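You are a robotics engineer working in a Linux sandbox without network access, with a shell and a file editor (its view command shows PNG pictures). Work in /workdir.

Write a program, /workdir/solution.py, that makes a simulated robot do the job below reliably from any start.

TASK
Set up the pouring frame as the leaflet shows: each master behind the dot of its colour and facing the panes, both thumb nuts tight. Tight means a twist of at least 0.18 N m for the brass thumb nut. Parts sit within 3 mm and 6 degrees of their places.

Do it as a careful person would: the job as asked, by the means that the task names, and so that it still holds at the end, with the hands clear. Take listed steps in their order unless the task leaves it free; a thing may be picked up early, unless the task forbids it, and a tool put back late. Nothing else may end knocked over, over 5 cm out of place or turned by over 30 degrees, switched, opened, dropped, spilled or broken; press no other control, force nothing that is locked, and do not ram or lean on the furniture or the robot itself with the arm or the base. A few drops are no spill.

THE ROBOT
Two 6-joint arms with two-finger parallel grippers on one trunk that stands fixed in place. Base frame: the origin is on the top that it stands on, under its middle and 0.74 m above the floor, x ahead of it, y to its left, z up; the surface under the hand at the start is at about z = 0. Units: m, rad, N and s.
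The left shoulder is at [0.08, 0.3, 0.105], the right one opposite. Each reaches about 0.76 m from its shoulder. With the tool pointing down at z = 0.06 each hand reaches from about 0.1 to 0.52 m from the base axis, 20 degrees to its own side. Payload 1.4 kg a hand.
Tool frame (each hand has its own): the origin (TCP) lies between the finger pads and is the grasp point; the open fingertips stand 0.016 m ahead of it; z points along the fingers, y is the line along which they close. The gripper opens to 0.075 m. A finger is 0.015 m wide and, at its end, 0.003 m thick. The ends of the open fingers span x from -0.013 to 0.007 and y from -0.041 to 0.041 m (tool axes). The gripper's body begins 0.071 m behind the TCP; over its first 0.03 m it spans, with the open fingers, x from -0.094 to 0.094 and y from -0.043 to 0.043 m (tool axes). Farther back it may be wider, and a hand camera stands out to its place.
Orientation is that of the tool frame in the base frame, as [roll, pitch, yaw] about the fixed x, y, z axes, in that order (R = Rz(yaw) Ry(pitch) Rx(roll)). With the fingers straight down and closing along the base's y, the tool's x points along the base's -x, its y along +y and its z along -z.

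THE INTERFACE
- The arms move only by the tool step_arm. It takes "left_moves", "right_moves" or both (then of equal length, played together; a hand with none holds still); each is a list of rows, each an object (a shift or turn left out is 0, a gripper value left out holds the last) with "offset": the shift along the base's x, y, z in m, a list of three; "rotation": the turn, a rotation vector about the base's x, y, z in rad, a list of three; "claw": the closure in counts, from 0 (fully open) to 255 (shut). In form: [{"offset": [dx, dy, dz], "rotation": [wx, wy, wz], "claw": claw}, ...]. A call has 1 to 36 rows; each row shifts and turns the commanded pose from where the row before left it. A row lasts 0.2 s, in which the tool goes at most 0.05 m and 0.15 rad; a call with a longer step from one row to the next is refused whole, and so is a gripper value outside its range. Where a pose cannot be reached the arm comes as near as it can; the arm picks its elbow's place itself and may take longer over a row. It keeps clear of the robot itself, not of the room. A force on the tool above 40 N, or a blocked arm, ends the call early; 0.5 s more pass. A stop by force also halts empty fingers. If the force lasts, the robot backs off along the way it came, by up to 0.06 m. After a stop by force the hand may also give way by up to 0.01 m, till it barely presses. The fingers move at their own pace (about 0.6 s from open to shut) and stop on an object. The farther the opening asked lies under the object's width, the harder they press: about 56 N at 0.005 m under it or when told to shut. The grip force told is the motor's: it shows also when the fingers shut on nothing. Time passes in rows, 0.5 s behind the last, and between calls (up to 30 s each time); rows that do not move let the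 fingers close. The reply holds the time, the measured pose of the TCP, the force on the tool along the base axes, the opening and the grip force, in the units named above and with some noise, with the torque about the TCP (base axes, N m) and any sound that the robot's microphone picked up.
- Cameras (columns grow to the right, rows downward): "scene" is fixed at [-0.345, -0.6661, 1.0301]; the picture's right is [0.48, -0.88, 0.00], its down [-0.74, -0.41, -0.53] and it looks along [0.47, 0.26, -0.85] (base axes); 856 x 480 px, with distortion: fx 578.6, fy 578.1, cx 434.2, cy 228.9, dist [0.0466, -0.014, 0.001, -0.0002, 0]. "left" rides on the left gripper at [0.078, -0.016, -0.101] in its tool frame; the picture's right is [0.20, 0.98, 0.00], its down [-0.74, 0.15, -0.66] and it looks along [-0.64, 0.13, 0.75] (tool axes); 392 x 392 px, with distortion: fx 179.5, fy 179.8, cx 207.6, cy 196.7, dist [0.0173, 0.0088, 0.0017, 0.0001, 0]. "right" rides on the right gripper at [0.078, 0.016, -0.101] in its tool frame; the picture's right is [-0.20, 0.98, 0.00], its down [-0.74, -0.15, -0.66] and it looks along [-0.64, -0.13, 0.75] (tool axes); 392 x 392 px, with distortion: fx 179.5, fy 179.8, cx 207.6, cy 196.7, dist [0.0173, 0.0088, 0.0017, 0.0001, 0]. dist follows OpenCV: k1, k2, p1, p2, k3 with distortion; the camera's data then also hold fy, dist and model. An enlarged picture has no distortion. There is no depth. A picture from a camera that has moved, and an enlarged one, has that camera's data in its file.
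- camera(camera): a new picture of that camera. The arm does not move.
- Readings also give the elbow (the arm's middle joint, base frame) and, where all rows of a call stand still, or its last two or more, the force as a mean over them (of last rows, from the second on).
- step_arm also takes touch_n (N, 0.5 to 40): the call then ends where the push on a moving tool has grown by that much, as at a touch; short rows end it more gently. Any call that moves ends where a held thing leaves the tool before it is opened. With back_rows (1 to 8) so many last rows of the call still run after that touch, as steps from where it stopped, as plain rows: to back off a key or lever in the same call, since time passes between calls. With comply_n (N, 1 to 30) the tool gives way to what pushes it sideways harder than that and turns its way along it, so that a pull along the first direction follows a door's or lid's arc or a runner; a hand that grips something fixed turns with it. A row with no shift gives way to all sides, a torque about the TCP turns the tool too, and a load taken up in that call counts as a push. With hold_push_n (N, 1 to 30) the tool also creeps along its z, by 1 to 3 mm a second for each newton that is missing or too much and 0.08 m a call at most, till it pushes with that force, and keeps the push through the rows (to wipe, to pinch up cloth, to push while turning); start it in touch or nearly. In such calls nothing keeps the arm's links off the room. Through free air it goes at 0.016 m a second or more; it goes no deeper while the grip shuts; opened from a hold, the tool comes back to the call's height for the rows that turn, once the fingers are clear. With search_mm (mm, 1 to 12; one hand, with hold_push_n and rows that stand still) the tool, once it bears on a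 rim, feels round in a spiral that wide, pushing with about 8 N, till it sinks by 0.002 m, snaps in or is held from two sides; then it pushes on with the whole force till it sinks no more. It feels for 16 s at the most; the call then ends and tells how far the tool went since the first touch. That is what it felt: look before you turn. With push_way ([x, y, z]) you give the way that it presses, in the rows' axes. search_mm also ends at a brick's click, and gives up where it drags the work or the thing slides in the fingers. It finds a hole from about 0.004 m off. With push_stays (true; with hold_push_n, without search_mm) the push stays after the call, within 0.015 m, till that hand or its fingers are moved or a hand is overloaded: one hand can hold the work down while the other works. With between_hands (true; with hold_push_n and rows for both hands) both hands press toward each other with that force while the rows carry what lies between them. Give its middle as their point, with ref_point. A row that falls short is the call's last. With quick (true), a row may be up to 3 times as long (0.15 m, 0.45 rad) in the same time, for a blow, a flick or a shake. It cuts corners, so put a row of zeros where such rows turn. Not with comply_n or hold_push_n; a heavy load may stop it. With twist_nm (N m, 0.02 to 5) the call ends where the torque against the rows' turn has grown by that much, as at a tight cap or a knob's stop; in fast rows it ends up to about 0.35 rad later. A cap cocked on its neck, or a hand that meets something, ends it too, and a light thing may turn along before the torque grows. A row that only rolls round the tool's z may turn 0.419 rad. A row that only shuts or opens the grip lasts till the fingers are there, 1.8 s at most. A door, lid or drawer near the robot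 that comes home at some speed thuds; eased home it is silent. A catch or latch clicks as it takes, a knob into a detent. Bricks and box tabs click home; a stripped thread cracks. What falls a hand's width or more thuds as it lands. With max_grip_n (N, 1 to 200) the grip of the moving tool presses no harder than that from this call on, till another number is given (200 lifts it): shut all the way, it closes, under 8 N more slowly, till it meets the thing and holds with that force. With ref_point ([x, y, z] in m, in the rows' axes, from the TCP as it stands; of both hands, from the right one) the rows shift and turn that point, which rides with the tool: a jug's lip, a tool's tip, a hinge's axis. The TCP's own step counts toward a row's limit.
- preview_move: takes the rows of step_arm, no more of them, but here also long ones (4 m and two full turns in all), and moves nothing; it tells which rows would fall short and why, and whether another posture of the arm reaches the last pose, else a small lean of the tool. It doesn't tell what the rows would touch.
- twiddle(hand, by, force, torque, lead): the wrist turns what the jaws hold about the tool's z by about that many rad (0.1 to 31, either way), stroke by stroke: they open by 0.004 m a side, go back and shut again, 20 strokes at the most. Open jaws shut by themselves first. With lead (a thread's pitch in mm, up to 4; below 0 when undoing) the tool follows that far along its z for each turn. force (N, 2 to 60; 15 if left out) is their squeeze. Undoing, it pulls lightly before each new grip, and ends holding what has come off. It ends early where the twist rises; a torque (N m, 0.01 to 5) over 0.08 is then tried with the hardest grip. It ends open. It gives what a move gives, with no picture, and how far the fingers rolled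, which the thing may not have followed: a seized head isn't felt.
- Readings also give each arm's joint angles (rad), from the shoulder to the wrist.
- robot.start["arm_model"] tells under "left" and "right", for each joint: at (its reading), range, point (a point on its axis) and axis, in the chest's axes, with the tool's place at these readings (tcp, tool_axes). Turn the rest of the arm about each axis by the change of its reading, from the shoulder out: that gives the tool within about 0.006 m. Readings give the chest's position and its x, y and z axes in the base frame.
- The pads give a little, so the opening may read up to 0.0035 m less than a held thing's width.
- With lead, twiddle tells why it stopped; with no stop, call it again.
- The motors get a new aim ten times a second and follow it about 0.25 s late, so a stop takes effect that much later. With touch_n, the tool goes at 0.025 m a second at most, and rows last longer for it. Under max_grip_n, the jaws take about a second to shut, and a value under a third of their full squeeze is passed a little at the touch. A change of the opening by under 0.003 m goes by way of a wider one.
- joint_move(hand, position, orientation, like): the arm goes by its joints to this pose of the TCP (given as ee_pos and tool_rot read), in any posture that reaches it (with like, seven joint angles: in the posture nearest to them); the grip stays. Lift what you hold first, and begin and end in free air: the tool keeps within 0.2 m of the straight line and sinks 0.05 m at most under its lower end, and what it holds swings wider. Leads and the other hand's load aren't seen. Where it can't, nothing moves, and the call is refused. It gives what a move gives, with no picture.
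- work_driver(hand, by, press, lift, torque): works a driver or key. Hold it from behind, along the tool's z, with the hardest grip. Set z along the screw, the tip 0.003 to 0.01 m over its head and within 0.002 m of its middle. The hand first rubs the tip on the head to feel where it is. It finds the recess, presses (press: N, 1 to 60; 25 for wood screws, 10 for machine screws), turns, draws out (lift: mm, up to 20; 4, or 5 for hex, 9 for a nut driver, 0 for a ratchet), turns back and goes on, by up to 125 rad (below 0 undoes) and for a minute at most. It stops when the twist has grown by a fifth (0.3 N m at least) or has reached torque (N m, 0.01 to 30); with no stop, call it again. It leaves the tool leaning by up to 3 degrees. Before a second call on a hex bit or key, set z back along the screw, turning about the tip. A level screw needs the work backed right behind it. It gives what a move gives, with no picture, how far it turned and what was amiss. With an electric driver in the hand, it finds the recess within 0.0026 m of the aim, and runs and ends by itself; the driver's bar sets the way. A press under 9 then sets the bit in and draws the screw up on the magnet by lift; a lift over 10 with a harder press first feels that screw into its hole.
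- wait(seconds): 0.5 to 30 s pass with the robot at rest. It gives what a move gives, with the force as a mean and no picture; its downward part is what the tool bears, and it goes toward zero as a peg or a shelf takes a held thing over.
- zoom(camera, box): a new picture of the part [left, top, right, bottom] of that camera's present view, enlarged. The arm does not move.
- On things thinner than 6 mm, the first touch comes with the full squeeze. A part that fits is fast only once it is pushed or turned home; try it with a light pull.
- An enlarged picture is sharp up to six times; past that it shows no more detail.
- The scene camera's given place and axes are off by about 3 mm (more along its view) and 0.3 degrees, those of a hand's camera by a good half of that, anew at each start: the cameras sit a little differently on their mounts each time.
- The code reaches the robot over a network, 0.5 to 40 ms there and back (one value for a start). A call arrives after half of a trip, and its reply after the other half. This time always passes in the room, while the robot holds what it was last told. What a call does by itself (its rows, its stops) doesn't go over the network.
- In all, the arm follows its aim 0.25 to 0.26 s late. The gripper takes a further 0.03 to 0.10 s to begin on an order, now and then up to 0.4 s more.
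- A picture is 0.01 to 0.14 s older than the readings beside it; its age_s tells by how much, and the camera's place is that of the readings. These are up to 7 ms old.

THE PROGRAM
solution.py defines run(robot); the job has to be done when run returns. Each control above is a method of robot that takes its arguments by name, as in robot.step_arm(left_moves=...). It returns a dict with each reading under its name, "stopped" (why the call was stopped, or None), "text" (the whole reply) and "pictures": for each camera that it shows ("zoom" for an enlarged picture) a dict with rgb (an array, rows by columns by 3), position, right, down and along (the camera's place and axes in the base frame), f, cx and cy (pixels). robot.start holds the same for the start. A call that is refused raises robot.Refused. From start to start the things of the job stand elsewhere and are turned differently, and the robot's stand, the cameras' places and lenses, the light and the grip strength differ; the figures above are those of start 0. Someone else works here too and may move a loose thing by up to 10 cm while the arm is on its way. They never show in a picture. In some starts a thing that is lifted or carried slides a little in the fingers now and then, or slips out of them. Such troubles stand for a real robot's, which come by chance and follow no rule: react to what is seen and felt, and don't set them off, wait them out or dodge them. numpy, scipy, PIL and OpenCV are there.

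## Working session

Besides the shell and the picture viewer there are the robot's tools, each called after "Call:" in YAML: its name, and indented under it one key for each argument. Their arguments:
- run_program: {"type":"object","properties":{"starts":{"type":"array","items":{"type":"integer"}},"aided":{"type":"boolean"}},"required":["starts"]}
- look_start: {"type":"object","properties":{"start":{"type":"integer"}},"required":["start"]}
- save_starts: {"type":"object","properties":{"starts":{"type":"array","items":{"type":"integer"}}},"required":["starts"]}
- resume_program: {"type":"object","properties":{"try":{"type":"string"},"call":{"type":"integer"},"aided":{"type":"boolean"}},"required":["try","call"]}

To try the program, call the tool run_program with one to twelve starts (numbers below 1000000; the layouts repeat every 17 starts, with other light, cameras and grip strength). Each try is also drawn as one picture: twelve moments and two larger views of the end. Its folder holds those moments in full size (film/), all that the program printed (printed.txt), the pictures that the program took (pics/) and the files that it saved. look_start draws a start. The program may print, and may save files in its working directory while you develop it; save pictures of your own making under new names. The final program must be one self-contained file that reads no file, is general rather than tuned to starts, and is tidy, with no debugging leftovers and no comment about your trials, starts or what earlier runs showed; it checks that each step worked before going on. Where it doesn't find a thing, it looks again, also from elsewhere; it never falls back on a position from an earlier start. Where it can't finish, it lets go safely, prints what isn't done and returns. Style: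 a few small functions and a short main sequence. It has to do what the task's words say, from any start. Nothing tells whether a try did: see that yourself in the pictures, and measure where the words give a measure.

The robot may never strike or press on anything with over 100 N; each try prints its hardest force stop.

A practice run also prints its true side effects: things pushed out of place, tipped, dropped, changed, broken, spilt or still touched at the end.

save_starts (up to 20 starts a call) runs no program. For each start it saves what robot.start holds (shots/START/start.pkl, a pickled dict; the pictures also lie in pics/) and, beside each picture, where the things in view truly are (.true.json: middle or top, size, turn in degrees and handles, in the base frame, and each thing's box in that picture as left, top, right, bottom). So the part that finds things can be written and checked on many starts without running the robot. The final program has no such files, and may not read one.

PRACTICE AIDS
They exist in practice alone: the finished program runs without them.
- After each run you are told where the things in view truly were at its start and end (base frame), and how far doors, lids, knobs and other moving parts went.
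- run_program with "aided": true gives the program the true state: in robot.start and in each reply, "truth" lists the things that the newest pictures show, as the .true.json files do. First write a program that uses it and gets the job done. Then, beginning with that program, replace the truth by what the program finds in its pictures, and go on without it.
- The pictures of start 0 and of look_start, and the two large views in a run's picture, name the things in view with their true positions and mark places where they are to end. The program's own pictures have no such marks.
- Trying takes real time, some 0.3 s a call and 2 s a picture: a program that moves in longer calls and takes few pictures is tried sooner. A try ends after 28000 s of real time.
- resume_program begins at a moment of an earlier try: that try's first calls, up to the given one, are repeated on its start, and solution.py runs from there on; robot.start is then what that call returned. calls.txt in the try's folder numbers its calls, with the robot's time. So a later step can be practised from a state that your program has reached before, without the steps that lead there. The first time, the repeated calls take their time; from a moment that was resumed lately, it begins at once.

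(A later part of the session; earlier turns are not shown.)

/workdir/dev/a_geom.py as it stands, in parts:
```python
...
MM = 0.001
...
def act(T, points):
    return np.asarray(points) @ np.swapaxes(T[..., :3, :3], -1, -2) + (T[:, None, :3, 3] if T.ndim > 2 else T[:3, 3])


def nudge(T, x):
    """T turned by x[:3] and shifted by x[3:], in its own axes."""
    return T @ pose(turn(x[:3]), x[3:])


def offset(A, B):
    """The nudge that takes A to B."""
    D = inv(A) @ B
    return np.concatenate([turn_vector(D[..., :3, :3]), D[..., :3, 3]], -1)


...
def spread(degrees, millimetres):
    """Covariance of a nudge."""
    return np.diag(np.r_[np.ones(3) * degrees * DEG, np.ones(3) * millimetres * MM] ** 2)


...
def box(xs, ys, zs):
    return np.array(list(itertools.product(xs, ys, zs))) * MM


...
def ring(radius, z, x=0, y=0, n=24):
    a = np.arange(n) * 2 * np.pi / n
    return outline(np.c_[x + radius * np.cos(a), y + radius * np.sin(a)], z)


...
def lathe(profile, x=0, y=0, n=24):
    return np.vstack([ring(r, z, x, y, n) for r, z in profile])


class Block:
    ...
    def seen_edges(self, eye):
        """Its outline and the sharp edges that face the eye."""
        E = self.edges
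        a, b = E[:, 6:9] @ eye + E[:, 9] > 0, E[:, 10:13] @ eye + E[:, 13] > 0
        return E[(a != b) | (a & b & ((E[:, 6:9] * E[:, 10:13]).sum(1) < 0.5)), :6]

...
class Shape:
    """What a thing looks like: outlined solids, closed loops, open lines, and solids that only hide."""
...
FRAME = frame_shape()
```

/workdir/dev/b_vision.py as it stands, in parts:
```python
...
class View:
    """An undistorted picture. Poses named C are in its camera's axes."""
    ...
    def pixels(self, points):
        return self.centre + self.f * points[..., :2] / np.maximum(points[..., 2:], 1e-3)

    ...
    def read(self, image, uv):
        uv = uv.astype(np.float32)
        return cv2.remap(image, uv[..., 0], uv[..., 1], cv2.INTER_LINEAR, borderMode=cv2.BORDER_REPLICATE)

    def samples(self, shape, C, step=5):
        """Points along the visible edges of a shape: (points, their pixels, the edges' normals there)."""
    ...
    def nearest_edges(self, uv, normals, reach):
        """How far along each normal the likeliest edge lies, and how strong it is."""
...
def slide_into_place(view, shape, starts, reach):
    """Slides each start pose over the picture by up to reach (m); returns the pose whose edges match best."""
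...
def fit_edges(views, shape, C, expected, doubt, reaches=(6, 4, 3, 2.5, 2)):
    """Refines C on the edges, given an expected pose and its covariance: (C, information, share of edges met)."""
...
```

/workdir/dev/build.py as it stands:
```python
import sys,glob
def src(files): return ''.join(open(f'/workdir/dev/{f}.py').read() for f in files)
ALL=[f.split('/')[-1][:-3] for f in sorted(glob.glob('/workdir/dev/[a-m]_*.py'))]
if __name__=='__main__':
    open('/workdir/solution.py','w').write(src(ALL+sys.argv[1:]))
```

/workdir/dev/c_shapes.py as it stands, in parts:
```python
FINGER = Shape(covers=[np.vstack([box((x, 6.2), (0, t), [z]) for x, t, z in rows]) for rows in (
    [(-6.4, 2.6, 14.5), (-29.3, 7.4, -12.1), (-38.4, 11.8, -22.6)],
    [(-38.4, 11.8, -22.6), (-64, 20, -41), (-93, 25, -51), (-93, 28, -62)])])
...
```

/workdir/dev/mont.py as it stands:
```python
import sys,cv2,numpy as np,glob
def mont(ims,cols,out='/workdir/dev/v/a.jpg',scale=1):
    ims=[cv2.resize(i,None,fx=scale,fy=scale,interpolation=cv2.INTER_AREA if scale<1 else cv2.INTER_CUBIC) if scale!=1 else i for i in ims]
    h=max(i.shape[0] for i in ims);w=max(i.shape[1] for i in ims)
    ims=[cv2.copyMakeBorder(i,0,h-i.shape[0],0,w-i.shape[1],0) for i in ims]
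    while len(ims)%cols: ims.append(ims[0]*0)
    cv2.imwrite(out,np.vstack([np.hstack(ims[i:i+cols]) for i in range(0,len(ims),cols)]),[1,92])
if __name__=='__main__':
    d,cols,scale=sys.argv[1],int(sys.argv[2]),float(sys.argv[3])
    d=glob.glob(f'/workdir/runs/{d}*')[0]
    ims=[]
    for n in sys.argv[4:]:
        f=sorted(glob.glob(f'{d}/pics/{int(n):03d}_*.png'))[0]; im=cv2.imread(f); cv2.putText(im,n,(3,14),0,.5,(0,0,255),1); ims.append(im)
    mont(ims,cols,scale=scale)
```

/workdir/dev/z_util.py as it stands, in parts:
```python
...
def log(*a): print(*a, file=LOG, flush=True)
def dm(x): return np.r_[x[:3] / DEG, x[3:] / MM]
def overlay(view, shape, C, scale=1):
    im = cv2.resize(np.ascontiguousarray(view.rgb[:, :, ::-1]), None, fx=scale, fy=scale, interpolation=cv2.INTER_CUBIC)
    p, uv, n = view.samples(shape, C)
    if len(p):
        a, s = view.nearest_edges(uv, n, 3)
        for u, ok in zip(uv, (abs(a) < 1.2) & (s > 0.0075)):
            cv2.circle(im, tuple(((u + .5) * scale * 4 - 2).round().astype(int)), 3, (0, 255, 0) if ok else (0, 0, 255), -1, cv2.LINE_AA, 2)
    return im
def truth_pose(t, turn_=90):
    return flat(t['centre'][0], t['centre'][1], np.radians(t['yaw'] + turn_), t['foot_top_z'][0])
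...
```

```bash
cd /workdir; cat runs/010_start6/log.txt runs/010_start8/log.txt
```

```text
miss [ 0.32  0.66  0.17  0.84 -1.3   1.85]
miss [-0.38 -0.83  0.12 -3.01 -2.95  0.3 ]
mount 0.9636363636363636 [ 0.05 -0.01 -0.06  0.91 -0.64  2.1 ]
mount 0.9727272727272728 [ 0.03  0.   -0.06  0.87 -0.5   1.99]
mount 0.9772727272727273 [ 0.06 -0.01 -0.08  0.9  -0.55  2.11]
miss [-0.24  0.21 -0.22 -1.03  2.2  -0.39]
miss [-0.02 -0.2  -0.23 -2.15  2.16  1.77]
mount 1.0 [-0.03 -0.02 -0.09  0.06 -1.26 -0.14]
mount 0.9166666666666666 [-0.01  0.   -0.04  0.05 -0.99 -0.3 ]
mount 0.9814814814814815 [-0.06 -0.02 -0.13  0.05 -1.3  -0.17]
scene frame 0.8963531669865643 [ 0.05 -0.37  0.27  7.   -0.5  -0.5 ]
scene frame 0.8973128598848369 [ 0.06 -0.37  0.27  6.99 -0.5  -0.49]
left [-0.7   0.3   1.3   1.15  0.28 -1.34] miss [ 0.1  -0.25  0.33 -1.29  1.82 -0.93] met 0.74 jump [ -2.95   0.19  -1.29 -10.07   6.96  -0.58] rest [-0.03 -0.04  0.01 -0.11 -0.05 -0.01] 0.3s
left [-0.15 -0.12  1.75  1.27  0.39 -1.2 ] miss [ 0.1   0.01  0.2  -0.03 -0.36 -0.38] met 0.81 jump [-0.56 -0.5   0.   -0.7  -2.49  5.45] rest [-0.54  0.15 -0.12 -0.81  0.5  -0.03] 0.6s
left [-0.76 -0.16  1.84  0.83  0.37 -1.  ] miss [-0.24  0.23 -0.86 -0.28  0.94  1.93] met 0.83 jump [-0.34  0.33 -0.2  -0.72  1.83  1.47] rest [-0.31 -0.31 -0.32  0.2  -0.35  0.88] 0.4s
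left [-0.59 -0.28  1.78  1.19 -0.05 -0.87] miss [ 0.24  0.05  0.34  0.84 -0.47 -0.37] met 0.89 jump [-0.07  0.14 -0.06  0.05 -0.25  0.01] rest [ 0.03 -0.21 -0.08  0.24  0.28 -0.04] 0.5s
left [-0.66 -0.3   1.88  1.1  -0.49  0.88] miss [ 0.12  0.02 -0.24  2.74  0.35 -0.87] met 0.83 jump [-0.02  0.2  -0.04 -0.19  0.31 -0.3 ] rest [-0.01 -0.08 -0.23 -0.66  0.44  0.16] 0.3s
left [-0.71  0.12  1.35  1.37 -0.15  1.29] miss [-0.44 -0.05  0.08 -0.08  1.82  0.27] met 0.86 jump [ 0.16  0.44  0.    0.42 -0.05 -1.22] rest [-0.26  0.01 -0.2  -0.48 -1.16 -0.67] 0.3s
left [-0.26 -0.08  1.55  1.24  0.1   1.34] miss [ 0.77  0.4   0.37  0.2  -1.9  -0.72] met 0.84 jump [-0.01 -0.14 -0.04  0.45  0.18  0.05] rest [ 0.14 -0.01 -0.07 -0.08 -0.42 -0.67] 0.4s
left [-1.11 -0.01  1.67  1.11 -0.46  1.5 ] miss [-0.52 -0.65 -0.65  0.17  0.67 -0.56] met 0.97 jump [ 0.08  0.07  0.01 -0.34 -0.04  0.32] rest [-0.07  0.03 -0.18 -0.23  0.2   0.46] 0.4s
[-0.26 -0.79  0.94  0.9  -0.53 -0.66 -0.95  0.65  0.26  0.35  0.52 -0.14  2.49  0.05  0.2   1.29  1.25 -0.13  0.09  0.2  -0.14]
right [ 1.15  0.46  1.09  1.12  0.22 -1.59] miss [ 0.29 -0.19  0.07 -4.01  1.19 -0.52] met 0.96 jump [ 2.08  0.43  0.21 -4.47 -5.13 -3.65] rest [-0.04  0.04  0.01  0.02  0.    0.03] 0.3s
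right [ 0.53 -0.03  1.57  0.94 -0.33 -1.5 ] miss [-0.46  0.17 -0.24  3.54 -1.74  2.49] met 0.91 jump [ 0.22  0.36 -0.28 -1.37  0.07 -2.37] rest [ 0.06  0.03  0.04  0.1   0.15 -0.03] 0.4s
right [ 1.21 -0.39  1.87  1.24  0.3  -1.3 ] miss [ 0.49 -0.64  0.33 -1.31 -2.73 -0.2 ] met 0.90 jump [-0.17  0.13 -0.17 -1.53 -0.28  0.13] rest [ 0.05  0.08 -0.09  0.34 -0.15  0.18] 0.3s
right [ 0.93  0.11  1.56  1.    0.36 -1.13] miss [-0.43  0.47 -0.17  3.36  2.33 -0.76] met 0.92 jump [-0.03 -0.07 -0.08 -0.41  0.14 -0.15] rest [-0.02 -0.05 -0.31  1.71 -0.59 -0.15] 0.3s
right [ 0.67  0.02  1.28  1.39 -0.49  0.44] miss [ 0.51  0.23  0.08 -1.29 -0.06  1.97] met 0.86 jump [-0.02 -0.14 -0.09  0.49  0.07  0.3 ] rest [ 0.02  0.13 -0.09  0.02 -0.38  0.04] 0.3s
right [ 1.09 -0.1   1.57  1.27  0.24  0.85] miss [-0.38  0.    0.03  0.41  0.72 -0.56] met 0.87 jump [ 0.04 -0.07  0.01 -0.01 -0.32  0.21] rest [-0.04  0.05  0.04 -0.77  0.47  0.44] 0.3s
right [ 0.87 -0.4   1.82  0.79 -0.19  1.3 ] miss [ 0.19 -0.19 -0.34 -0.   -2.57 -0.54] met 0.88 jump [ 0.01 -0.04 -0.03  0.08 -0.21  0.15] rest [ 0.03  0.07 -0.01 -0.42  0.02  0.16] 0.3s
right [ 1.02  0.36  1.1   1.14 -0.2   1.56] miss [-0.39 -0.24  0.05 -0.4  -0.65 -1.04] met 0.95 jump [-0.03 -0.03  0.01 -0.41  0.21 -0.17] rest [-0.01  0.07  0.08 -1.08  0.51 -0.28] 0.4s
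[-0.15  0.07 -0.22 -0.51  0.14 -0.33 -0.04 -0.07 -0.02  0.42 -0.28 -0.77 -1.    0.25 -0.19 -0.13 -0.38 -0.02 -0.17 -0.03 -0.1 ]
miss [ 0.14  0.61  0.08  0.27 -1.8  -0.06]
miss [-0.1  -0.6  -0.13 -0.95 -1.3   0.54]
mount 0.9807692307692307 [-0.01  0.   -0.05  0.25 -0.16 -4.62]
mount 0.9903846153846154 [-0.02  0.   -0.04  0.23 -0.1  -4.7 ]
mount 0.9951923076923077 [-0.03 -0.   -0.06  0.24 -0.1  -4.82]
miss [-0.19  0.26  0.03  0.5   0.5   0.27]
miss [ 0.04 -0.48 -0.23 -1.78  1.46 -0.84]
mount 1.0 [ 0.03 -0.01  0.03 -1.32 -0.33 -1.6 ]
mount 0.8679245283018868 [-0.01 -0.06 -0.06 -1.09  0.1  -1.96]
mount 0.8490566037735849 [ 0.05 -0.02  0.02 -1.3  -0.17 -1.8 ]
scene frame 0.6185410334346505 [-0.17 -0.2  -0.16  7.19 -0.09 -0.5 ]
scene frame 0.6164383561643836 [-0.23 -0.16 -0.18  6.9  -0.51 -0.11]
left [-0.16 -0.36  1.59  1.19  0.41 -1.46] miss [ 0.02 -0.29  0.41 -0.37 -1.45  0.66] met 0.98 jump [-1.73 -0.13 -1.35 -4.25  2.67  7.39] rest [-0.02 -0.04  0.   -0.05  0.01  0.06] 0.4s
left [-0.67  0.06  1.23  1.3   0.11 -1.46] miss [ 0.3   0.39 -0.27  1.71  0.41 -0.83] met 0.90 jump [-0.08 -0.12 -0.08 -3.05  0.36 -2.17] rest [-0.04  0.03 -0.12  0.15 -0.68 -0.15] 0.5s
left [-0.07  0.08  1.51  1.28  0.44 -1.45] miss [-0.05 -0.58  0.44  1.92 -0.14  0.55] met 0.93 jump [ 0.35  0.45  0.01  0.13 -0.85 -2.24] rest [ 0.32  0.04  0.22 -0.64  0.2  -0.84] 0.4s
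left [-0.95 -0.25  1.54  1.26 -0.17 -1.38] miss [-0.37  0.54 -0.81 -1.23  1.53  0.81] met 0.89 jump [ 0.04 -0.11  0.03  0.26  0.19  0.03] rest [-0.02  0.1  -0.02 -0.13 -0.02  0.01] 0.3s
left [-0.31 -0.11  1.61  1.32  0.3   0.07] miss [ 0.09 -0.58  0.57 -0.63 -1.46 -0.99] met 0.94 jump [-0.12  0.22  0.01 -0.18 -0.05  0.08] rest [-0.07 -0.09 -0.   -0.03  0.17  0.16] 0.4s
left [-0.78 -0.34  1.74  1.38 -0.37  1.14] miss [ 0.23 -0.01 -0.52 -0.39 -1.52  0.42] met 0.90 jump [-0.08 -0.29 -0.07  0.36  0.13  0.53] rest [ 0.2  -0.05 -0.13 -0.53  0.34  0.07] 0.3s
left [-0.46  0.12  1.35  1.37 -0.16  1.29] miss [-0.62  0.69  0.4   0.47  1.14 -1.3 ] met 0.91 jump [-0.07 -0.07 -0.03 -0.35  0.02 -0.03] rest [ 0.11  0.06 -0.06 -0.11  1.27  0.07] 0.3s
left [-0.25 -0.23  1.7   1.28 -0.35  1.36] miss [ 0.86 -0.58 -0.01 -1.07 -0.15  0.66] met 0.97 jump [-0.05 -0.06 -0.   -0.32  0.19  0.17] rest [ 0.01  0.06  0.09 -0.62  0.89  0.83] 0.4s
[ 0.28 -0.07  0.31  0.66  0.21 -0.17 -0.53  0.03  0.2   0.17  0.08 -1.11  1.54 -0.17 -0.4  -0.42 -0.29 -0.05 -0.13  0.11 -0.06]
right [ 1.22  0.47  1.06  1.14  0.22 -1.6 ] miss [ 0.04 -0.15  0.14  0.4  -0.4  -2.68] met 0.83 jump [-2.89  2.1  -1.34  7.14  5.72  2.06] rest [ 0.03  0.01  0.01 -0.06 -0.01 -0.04] 0.5s
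right [ 1.44  0.1   1.51  1.27  0.44 -1.46] miss [-0.18 -0.3  -0.48 -2.39 -2.08  3.59] met 0.88 jump [-0.08 -0.25  0.36  2.09  2.27  3.86] rest [-0.11 -0.2   0.16 -1.2   0.46  0.5 ] 0.3s
right [ 0.64  0.05  1.53  0.9  -0.45 -0.94] miss [ 0.27  0.53 -0.19 -0.69  0.67 -1.11] met 0.81 jump [-0.59 -0.22  0.3  -0.27 -3.01  0.88] rest [-0.09 -0.14 -0.03 -0.69 -0.71 -0.17] 0.3s
right [ 0.85  0.2   1.22  1.31 -0.4  -0.58] miss [ 0.04 -0.59  0.08  0.04 -0.75 -1.17] met 0.75 jump [ 0.11 -0.02  0.08  0.21 -0.49  0.06] rest [-0.04 -0.    0.19 -1.26  0.31  0.14] 0.2s
right [ 1.1  -0.1   1.6   0.97  0.34 -0.46] miss [-0.44  0.61 -0.02 -0.21  0.62  0.22] met 0.89 jump [-0.06  0.06  0.02  0.15 -0.2  -0.15] rest [ 0.02 -0.11  0.04  0.08  0.52 -0.11] 0.3s
right [ 0.96  0.38  1.08  1.29 -0.19  1.29] miss [ 0.18 -0.43 -0.39  0.21 -0.95 -1.62] met 0.89 jump [ 0.01  0.2  -0.01  0.37  0.05 -0.11] rest [-0.01 -0.07 -0.07  0.79 -0.32 -0.01] 0.4s
right [ 0.87 -0.07  1.84  0.7  -0.3   1.55] miss [ 0.46  0.07  0.17 -0.74  0.32  2.73] met 0.85 jump [0.04 0.06 0.01 0.03 0.66 0.01] rest [ 0.03 -0.07 -0.03  0.19 -0.36 -0.17] 0.4s
right [ 0.85  0.23  1.35  0.76 -0.21  1.59] miss [-0.62  0.26 -0.14  1.66 -0.12 -3.16] met 0.92 jump [-0.04  0.06 -0.    0.18  0.32 -0.16] rest [-0.07 -0.04 -0.05  0.17 -0.47 -0.55] 0.4s
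[ 0.21  0.18  0.58  0.81  0.67  0.18 -0.64 -0.15 -0.3  -0.06  0.33 -0.83  1.63  0.35  0.06 -0.37  0.7   0.09  0.21 -0.24  0.07]
```

```bash
cd /workdir; cat > dev/lib.py <<'E'
import sys,os,pickle; sys.path.insert(0,'/workdir/dev')
from build import src,ALL
from mont import mont
os.chdir('/tmp'); exec(src(ALL+['z_util'])); os.chdir('/workdir')
def mkview(rgb,f,c,T): return View(dict(rgb=rgb,f=f,cx=c[0],cy=c[1],right=T[:3,0],down=T[:3,1],along=T[:3,2],position=T[:3,3]))
E
python3 - <<'E'
exec(open('/workdir/dev/lib.py').read())
saved,tr=pickle.load(open('runs/010_start8/views.pkl','rb')); ims=[]
for t,k,rgb,f,c,T,_,_ in saved:
    if any(n in t['name'] for n in ('master','nut','former')):
        v=mkview(rgb,f,c,T); im=np.ascontiguousarray(rgb[:,:,::-1]); u=v.pixels(act(inv(T),t['centre'])); cv2.circle(im,tuple(u.astype(int)),3,(0,0,255),-1); ims.append(im)
mont(ims,6,scale=.8)
E
```

```text
(no output)
```

View /workdir/dev/v/a.jpg

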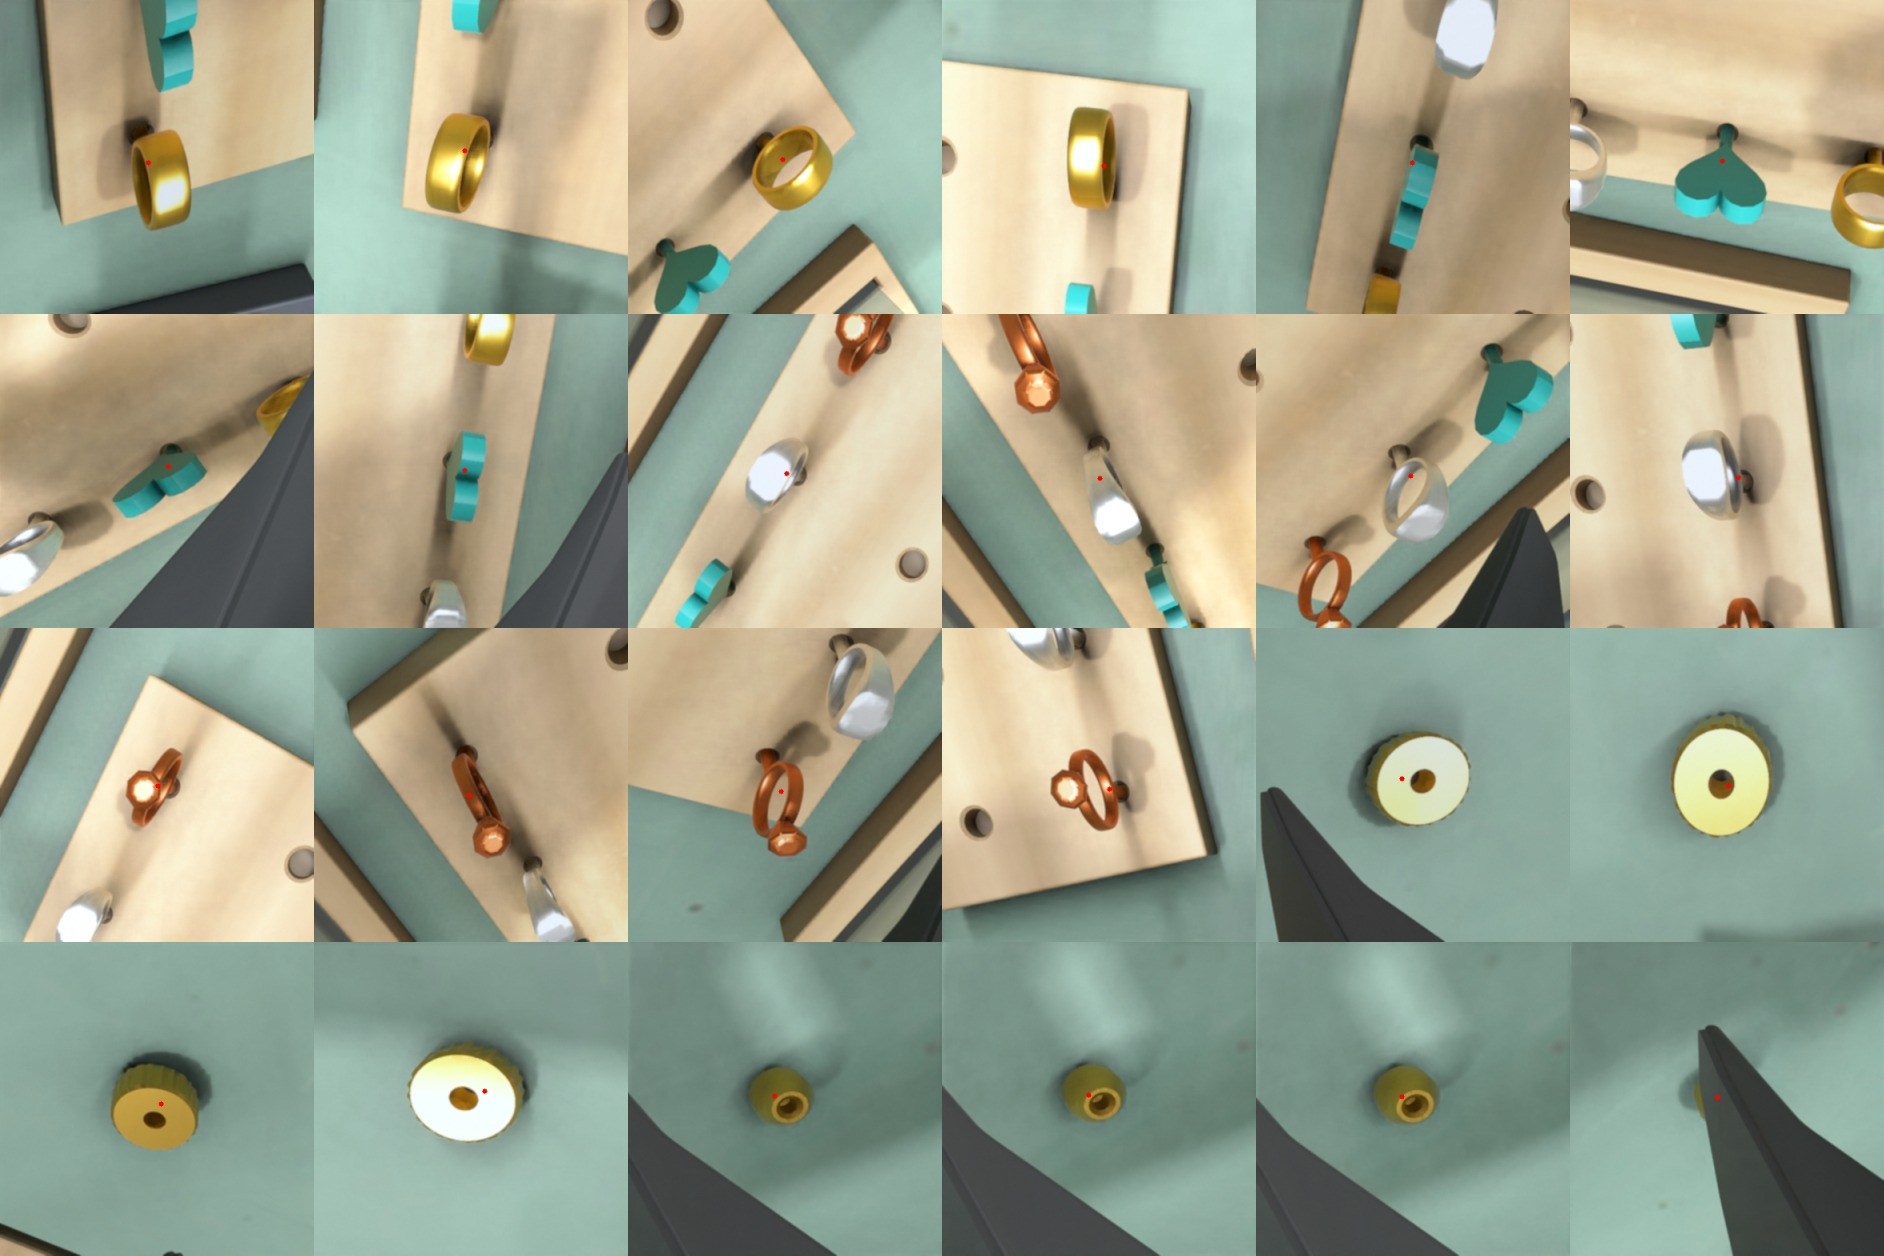

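```bash
cd /workdir; cat > dev/shp.py <<'E'
exec(open('/workdir/dev/lib.py').read())
def data(name):
    out=[]
    saved,tr=pickle.load(open('runs/010_start8/views.pkl','rb'))
    for t,k,rgb,f,c,T,F1,F2 in saved:
        if name in t['name']:
            v=mkview(rgb,f,c,T); v.screens=[(FINGER,inv(T)@F,MM) for F in (F1,F2)]; out.append((v,t,'h'))
    for s in (8,11,13,2):
        for t,r in pickle.load(open(f'runs/009_start{s}/log.pkl','rb'))[1:]:
            if name in t['name']: out.append((View(r['pictures']['zoom']),t,'s'))
    return out
def segdist(v,shape,C,pts,nrm):
    eye=inv(C)[:3,3]; E=np.vstack([shape.lines]+[s.seen_edges(eye) for s in shape.solids])
    a,b=v.pixels(act(C,E[:,:3])),v.pixels(act(C,E[:,3:])); d=b-a; L=norm(d,axis=1)+1e-9; n=d[:,::-1]*[1,-1]/L[:,None]
    t=np.clip(((pts[:,None]-a)*d).sum(-1)/L**2,0,1); D=pts[:,None]-a-t[...,None]*d
    k=(norm(D,axis=2)+20*(1-abs(nrm@n.T))).argmin(1); i=np.arange(len(pts))
    return (D[i,k]*nrm).sum(1)
def fitshape(build,par,items,crop=90,reach0=10*MM,minmet=.55,show=12,cols=6,scale=1.5,fixed=()):
    shape=build(**par); V=[]
    for v,G,kind in items:
        E=inv(v.T)@G; D=spread((.4,.4,1.5),(4,4,2) if kind=='s' else (3,3,1))
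        C=slide_into_place(v,shape,[E],reach0); C,_,met=fit_edges([v],shape,C,E,D,(6,5,4,4,4))
        if met>minmet*.6: V.append([v,C,E,np.sqrt(np.diag(D))])
    keys=[k for k in par if k not in fixed]; p0=np.array([par[k] for k in keys],float); p=p0.copy()
    mk=lambda p:build(**{**par,**dict(zip(keys,p))})
    for reach in (5,4,3,3,2.5,2):
        shape=mk(p); obs=[]
        for e in V:
            e[1],_,met=fit_edges([e[0]],shape,e[1],e[2],np.diag(e[3]**2),(reach,)); pts,uv,n=e[0].samples(shape,e[1],3); a,s=e[0].nearest_edges(uv,n,reach); ok=s>.01
            if met>minmet or reach>3: obs.append((e,(uv+a[:,None]*n)[ok],n[ok],pts[ok],np.clip(s[ok]/.03,0,1)))
        Js=[];rs=[]; shapes=[mk(p+.05*np.eye(len(p))[i]) for i in range(len(p))]
        H=np.eye(len(p))/1.5**2; g=-(p-p0)/1.5**2
        for (v,C,E,sg),m,n,pts,w in obs:
            r=segdist(v,shape,C,m,n); J=np.clip(np.array([(segdist(v,s,C,m,n)-r)/.05 for s in shapes]).T,-8,8)
            K=np.array([((v.pixels(act(C,pts))-v.pixels(act(nudge(C,1e-5*e),pts)))*n).sum(1)/1e-5 for e in np.eye(6)]).T
            W=w/(1+(r/(.25*reach))**2)*.5; A=K.T@(K*W[:,None])+np.diag(1/sg**2); B=J.T@(K*W[:,None])
            H+=J.T@(J*W[:,None])-B@inv(A)@B.T; g+=-J.T@(W*r)+B@inv(A)@(K.T@(W*r)+offset(E,C)/sg**2)
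        p=p+np.linalg.solve(H,g)
    shape=mk(p); print({k:(round(float(x),2),round(float(s),2)) for k,x,s in zip(keys,p,np.sqrt(np.diag(inv(H))))},len(obs))
    ims=[];mets=[]
    for v,C,E,sg in V:
        C,_,met=fit_edges([v],shape,C,E,np.diag(sg**2),(3,2)); mets.append(round(float(met),2))
        if met>minmet and len(ims)<show:
            im=overlay(v,shape,C,scale)
            if crop: u=(v.pixels(act(C,shape.middle))*scale).astype(int); c=int(crop*scale); im=np.pad(im,((c,c),(c,c),(0,0)))[u[1]:u[1]+2*c,u[0]:u[0]+2*c]
            ims.append(im)
    print(mets); return ims
def side(outl,x): return np.c_[np.broadcast_to(x,len(outl)),outl]*MM
def circle(r,z,n=24): a=np.arange(n)*2*np.pi/n; return np.c_[r*np.sin(a),z+r*np.cos(a)]
E
cat > dev/s1.py <<'E'
exec(open('/workdir/dev/shp.py').read())
it=lambda n:[(v,truth_pose(t),k) for v,t,k in data(n)]
def former(rp,z0,rb,zb,z1,rt,ri,R): return Shape([lathe([(rp,0),(rp,z0)]),lathe([(rb,z0),(R,zb),(R,z1),(rt,22)])],[ring(ri,22)])
ims=fitshape(former,dict(rp=3.7,z0=7,rb=7,zb=8,z1=15.5,rt=4.7,ri=3.4,R=8),it('former'),80,show=12,minmet=.6)
def nut(rp,z0,R,z1,rt,ri): return Shape([lathe([(rp,0),(rp,z0)]),lathe([(R,z0),(R,z1),(rt,16)])],[ring(ri,16),ring(rt,16)])
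ims+=fitshape(nut,dict(rp=8,z0=5,R=12.7,z1=15,rt=11.7,ri=3.2),it('thumb nut'),80,show=6)
mont(ims,6)
for v,t,k in data('pouring frame'):
    g=inv(v.T)@truth_pose(t); C,_,met=fit_edges([v],FRAME,slide_into_place(v,FRAME,[g],12*MM),g,spread((.3,.3,2),(5,5,2))); print(met,dm(offset(g,C)))
E
time python3 dev/s1.py
```

```text
{'rp': (3.55, 0.1), 'z0': (6.82, 0.08), 'rb': (7.9, 0.04), 'zb': (8.15, 1.47), 'z1': (15.83, 0.14), 'rt': (4.83, 0.02), 'ri': (3.53, 0.02), 'R': (7.93, 0.03)} 14
[0.91, 0.89, 0.88, 0.92, 0.91, 0.79, 0.9, 1.0, 1.0, 1.0, 0.97, 0.94, 0.98, 0.93]
{'rp': (8.0, 0.12), 'z0': (5.89, 0.09), 'R': (12.91, 0.03), 'z1': (14.92, 0.09), 'rt': (12.15, 0.02), 'ri': (3.29, 0.03)} 7
[0.77, 0.82, 0.91, 0.81, 0.89, 0.97, 0.94]
0.6267071320182094 [-0.23 -0.17 -0.18  7.06 -0.26 -0.34]
0.9373219373219374 [ 0.11 -0.1   0.32 -1.79  3.34  0.72]
0.9762258543833581 [ 0.22  0.    0.51  2.39  2.04 -4.17]
0.8786039453717754 [ 0.29 -0.03  0.14 -1.9   8.38  1.91]
real	0m11.857s
user	0m11.251s
sys	0m0.761s
```

View /workdir/dev/v/a.jpg

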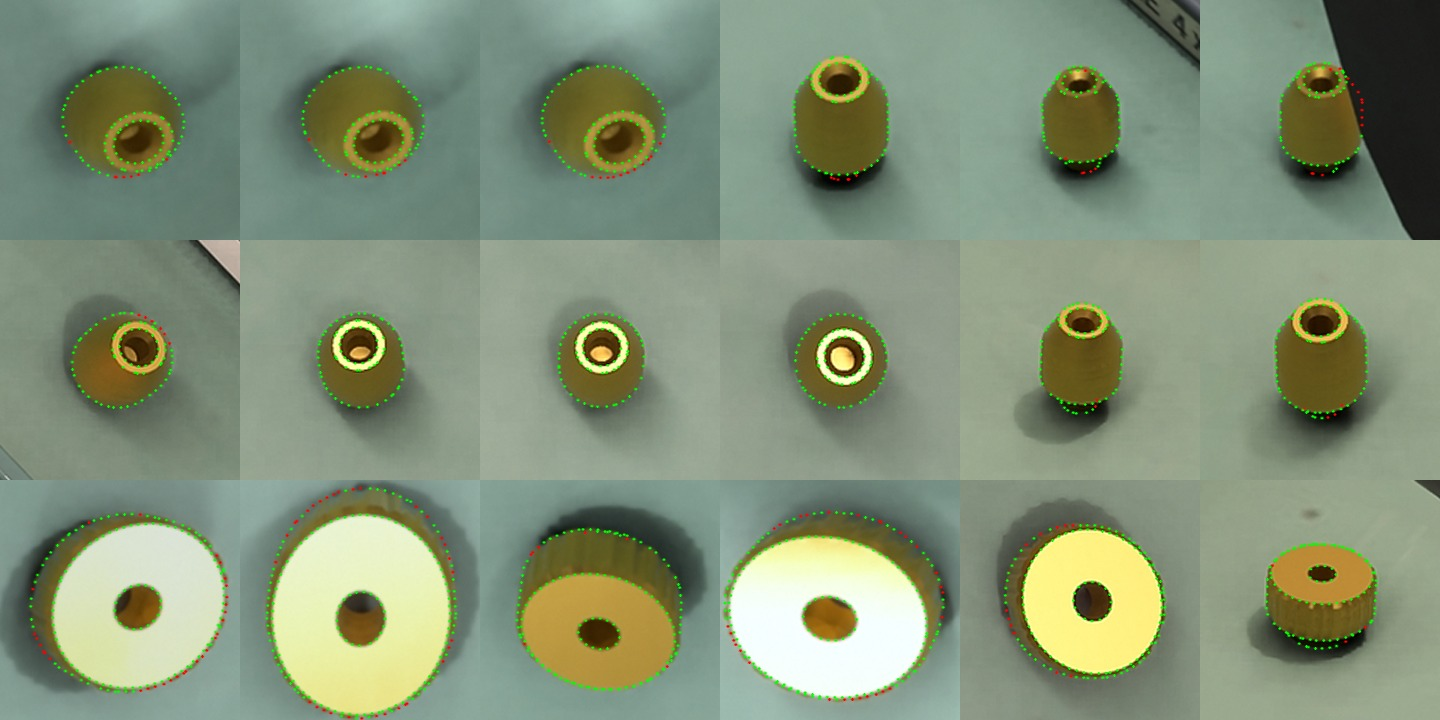

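```bash
cd /workdir; cat > dev/s2.py <<'E'
exec(open('/workdir/dev/shp.py').read())
BT=Shape(covers=[box((-40,40),(-40,40),(-5,9))])
def it(n):
    out=[]
    for v,t,k in data(n):
        if 'board' in t['name']: continue
        out.append((v,truth_pose(t),k))
    return out
def stem(rs,z): return lathe([(rs,9),(rs,z)],n=8)
def band(R,Rf,ri,t,zc,rs): return Shape([np.vstack([side(circle(Rf,zc),s*t) for s in (1,-1)]+[side(circle(R,zc),s*1.5) for s in (1,-1)]),stem(rs,zc-R)],[side(circle(ri,zc),s*t) for s in (1,-1)])
ims=fitshape(band,dict(R=11.5,Rf=10.8,ri=9.4,t=4.3,zc=28.5,rs=2),it('band'),90,show=6,minmet=.4)
def signet(R,ri,zc,t0,t1,t2,yt,zt):
    th=lambda z:np.interp(z,[zc-R,zc,zc+R],[t0,t1,t2])
    o=circle(R,zc); i=circle(ri,zc)
    return Shape([np.vstack([side(o,s*th(o[:,1])) for s in (1,-1)]+[box((-t2*.75,t2*.75),(-yt,yt),[zt])]),stem(2,zc-R)],[side(i,s*th(i[:,1])) for s in (1,-1)])
ims+=fitshape(signet,dict(R=11.3,ri=9.4,zc=28.5,t0=2,t1=3,t2=5.3,yt=5,zt=41),it('signet'),90,show=6,minmet=.4)
def stone(R,ri,zc,t,r0,z0,r1,z1,r2): return Shape([np.vstack([side(circle(R,zc),s*t) for s in (1,-1)]),stem(2,zc-R),lathe([(r0,z0),(r1,z1),(r2,47)],n=8)],[side(circle(ri,zc),s*t) for s in (1,-1)])
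ims+=fitshape(stone,dict(R=11.2,ri=9.3,zc=28.5,t=1.9,r0=3,z0=39.5,r1=5,z1=44.5,r2=3),it('stone'),90,show=6,minmet=.4)
def heart(r,yc,zc,t,yb,zb):
    a=np.linspace(-np.arcsin(min(yc/r,1)),2.3,12); half=np.r_[np.c_[yc+r*np.sin(a),zc+r*np.cos(a)],[[yb,zb]]]
    return Shape([stem(2,zb)],lines=[side(half*[m,1],s*t) for s in (1,-1) for m in (1,-1)],covers=[np.vstack([side(np.r_[half,[[0,zb]]]*[m,1],s*t) for s in (1,-1)]) for m in (1,-1)])
ims+=fitshape(heart,dict(r=7,yc=6,zc=32,t=3,yb=1.5,zb=17),it('heart'),90,show=6,minmet=.4)
mont(ims,6)
E
time python3 dev/s2.py
```

```text
{'R': (11.63, 0.04), 'Rf': (11.15, 0.04), 'ri': (9.82, 0.04), 't': (4.4, 0.02), 'zc': (28.93, 0.12), 'rs': (2.29, 0.09)} 6
[0.7, 0.72, 0.87, 0.65, 0.76, 0.85]
{'R': (11.26, 0.05), 'ri': (9.7, 0.1), 'zc': (28.79, 0.07), 't0': (2.32, 0.04), 't1': (2.67, 0.06), 't2': (5.6, 0.04), 'yt': (4.55, 0.4), 'zt': (41.74, 0.47)} 7
[0.67, 0.7, 0.5, 0.55, 0.74, 0.51, 0.65]
{'R': (10.99, 0.04), 'ri': (9.77, 0.06), 'zc': (28.83, 0.09), 't': (2.03, 0.02), 'r0': (2.83, 0.12), 'z0': (39.9, 0.17), 'r1': (5.16, 0.03), 'z1': (45.95, 0.12), 'r2': (3.99, 0.25)} 6
[0.7, 0.79, 0.62, 0.57, 0.88, 0.75]
{'r': (6.48, 0.04), 'yc': (6.4, 0.04), 'zc': (32.3, 0.11), 't': (2.95, 0.02), 'yb': (1.09, 0.14), 'zb': (17.96, 0.21)} 7
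[0.81, 0.88, 0.88, 0.97, 0.92, 0.91, 0.88]
real	0m13.974s
user	0m13.804s
sys	0m0.367s
```

View /workdir/dev/v/a.jpg

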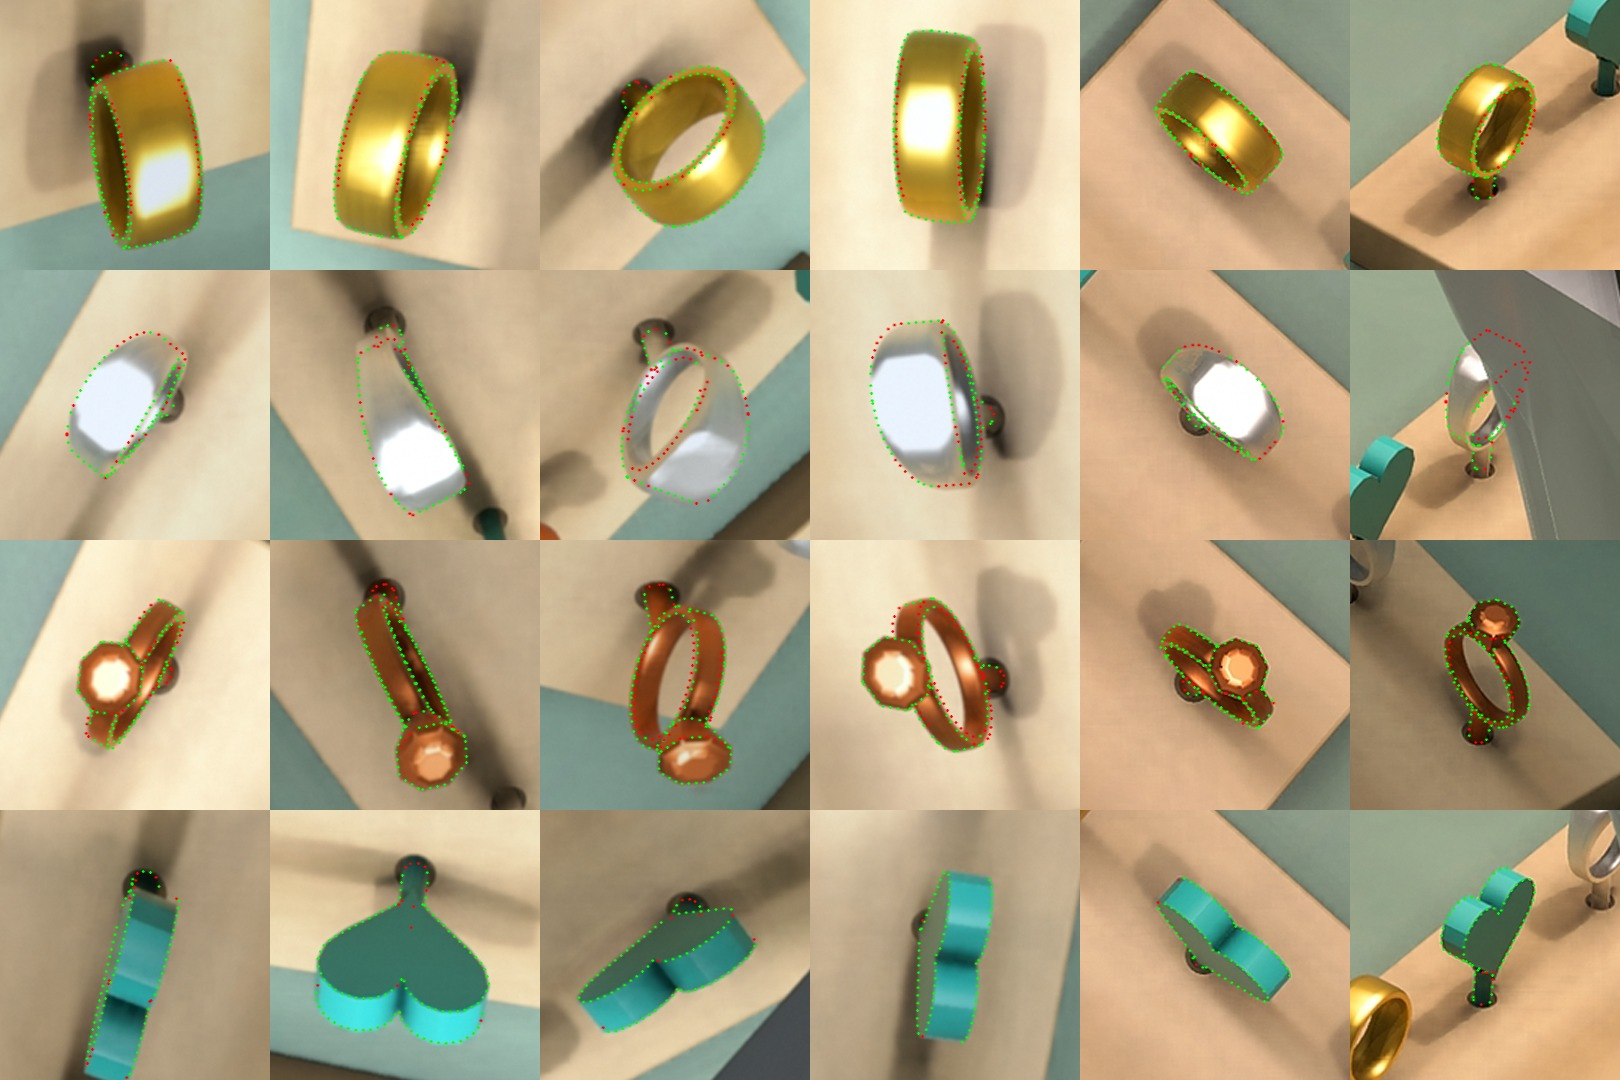

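```bash
cd /workdir; python3 - <<'E'
exec(open('/workdir/dev/shp.py').read())
ims=[]
for n in ('mboard','aluminium divider','clear pane','top plate'):
    D=data(n); ims+=[v.rgb[:,:,::-1] for v,t,k in D if k=='h']
mont([cv2.resize(i,(392,392)) for i in ims],4,scale=1)
E
```

```text
(no output)
```

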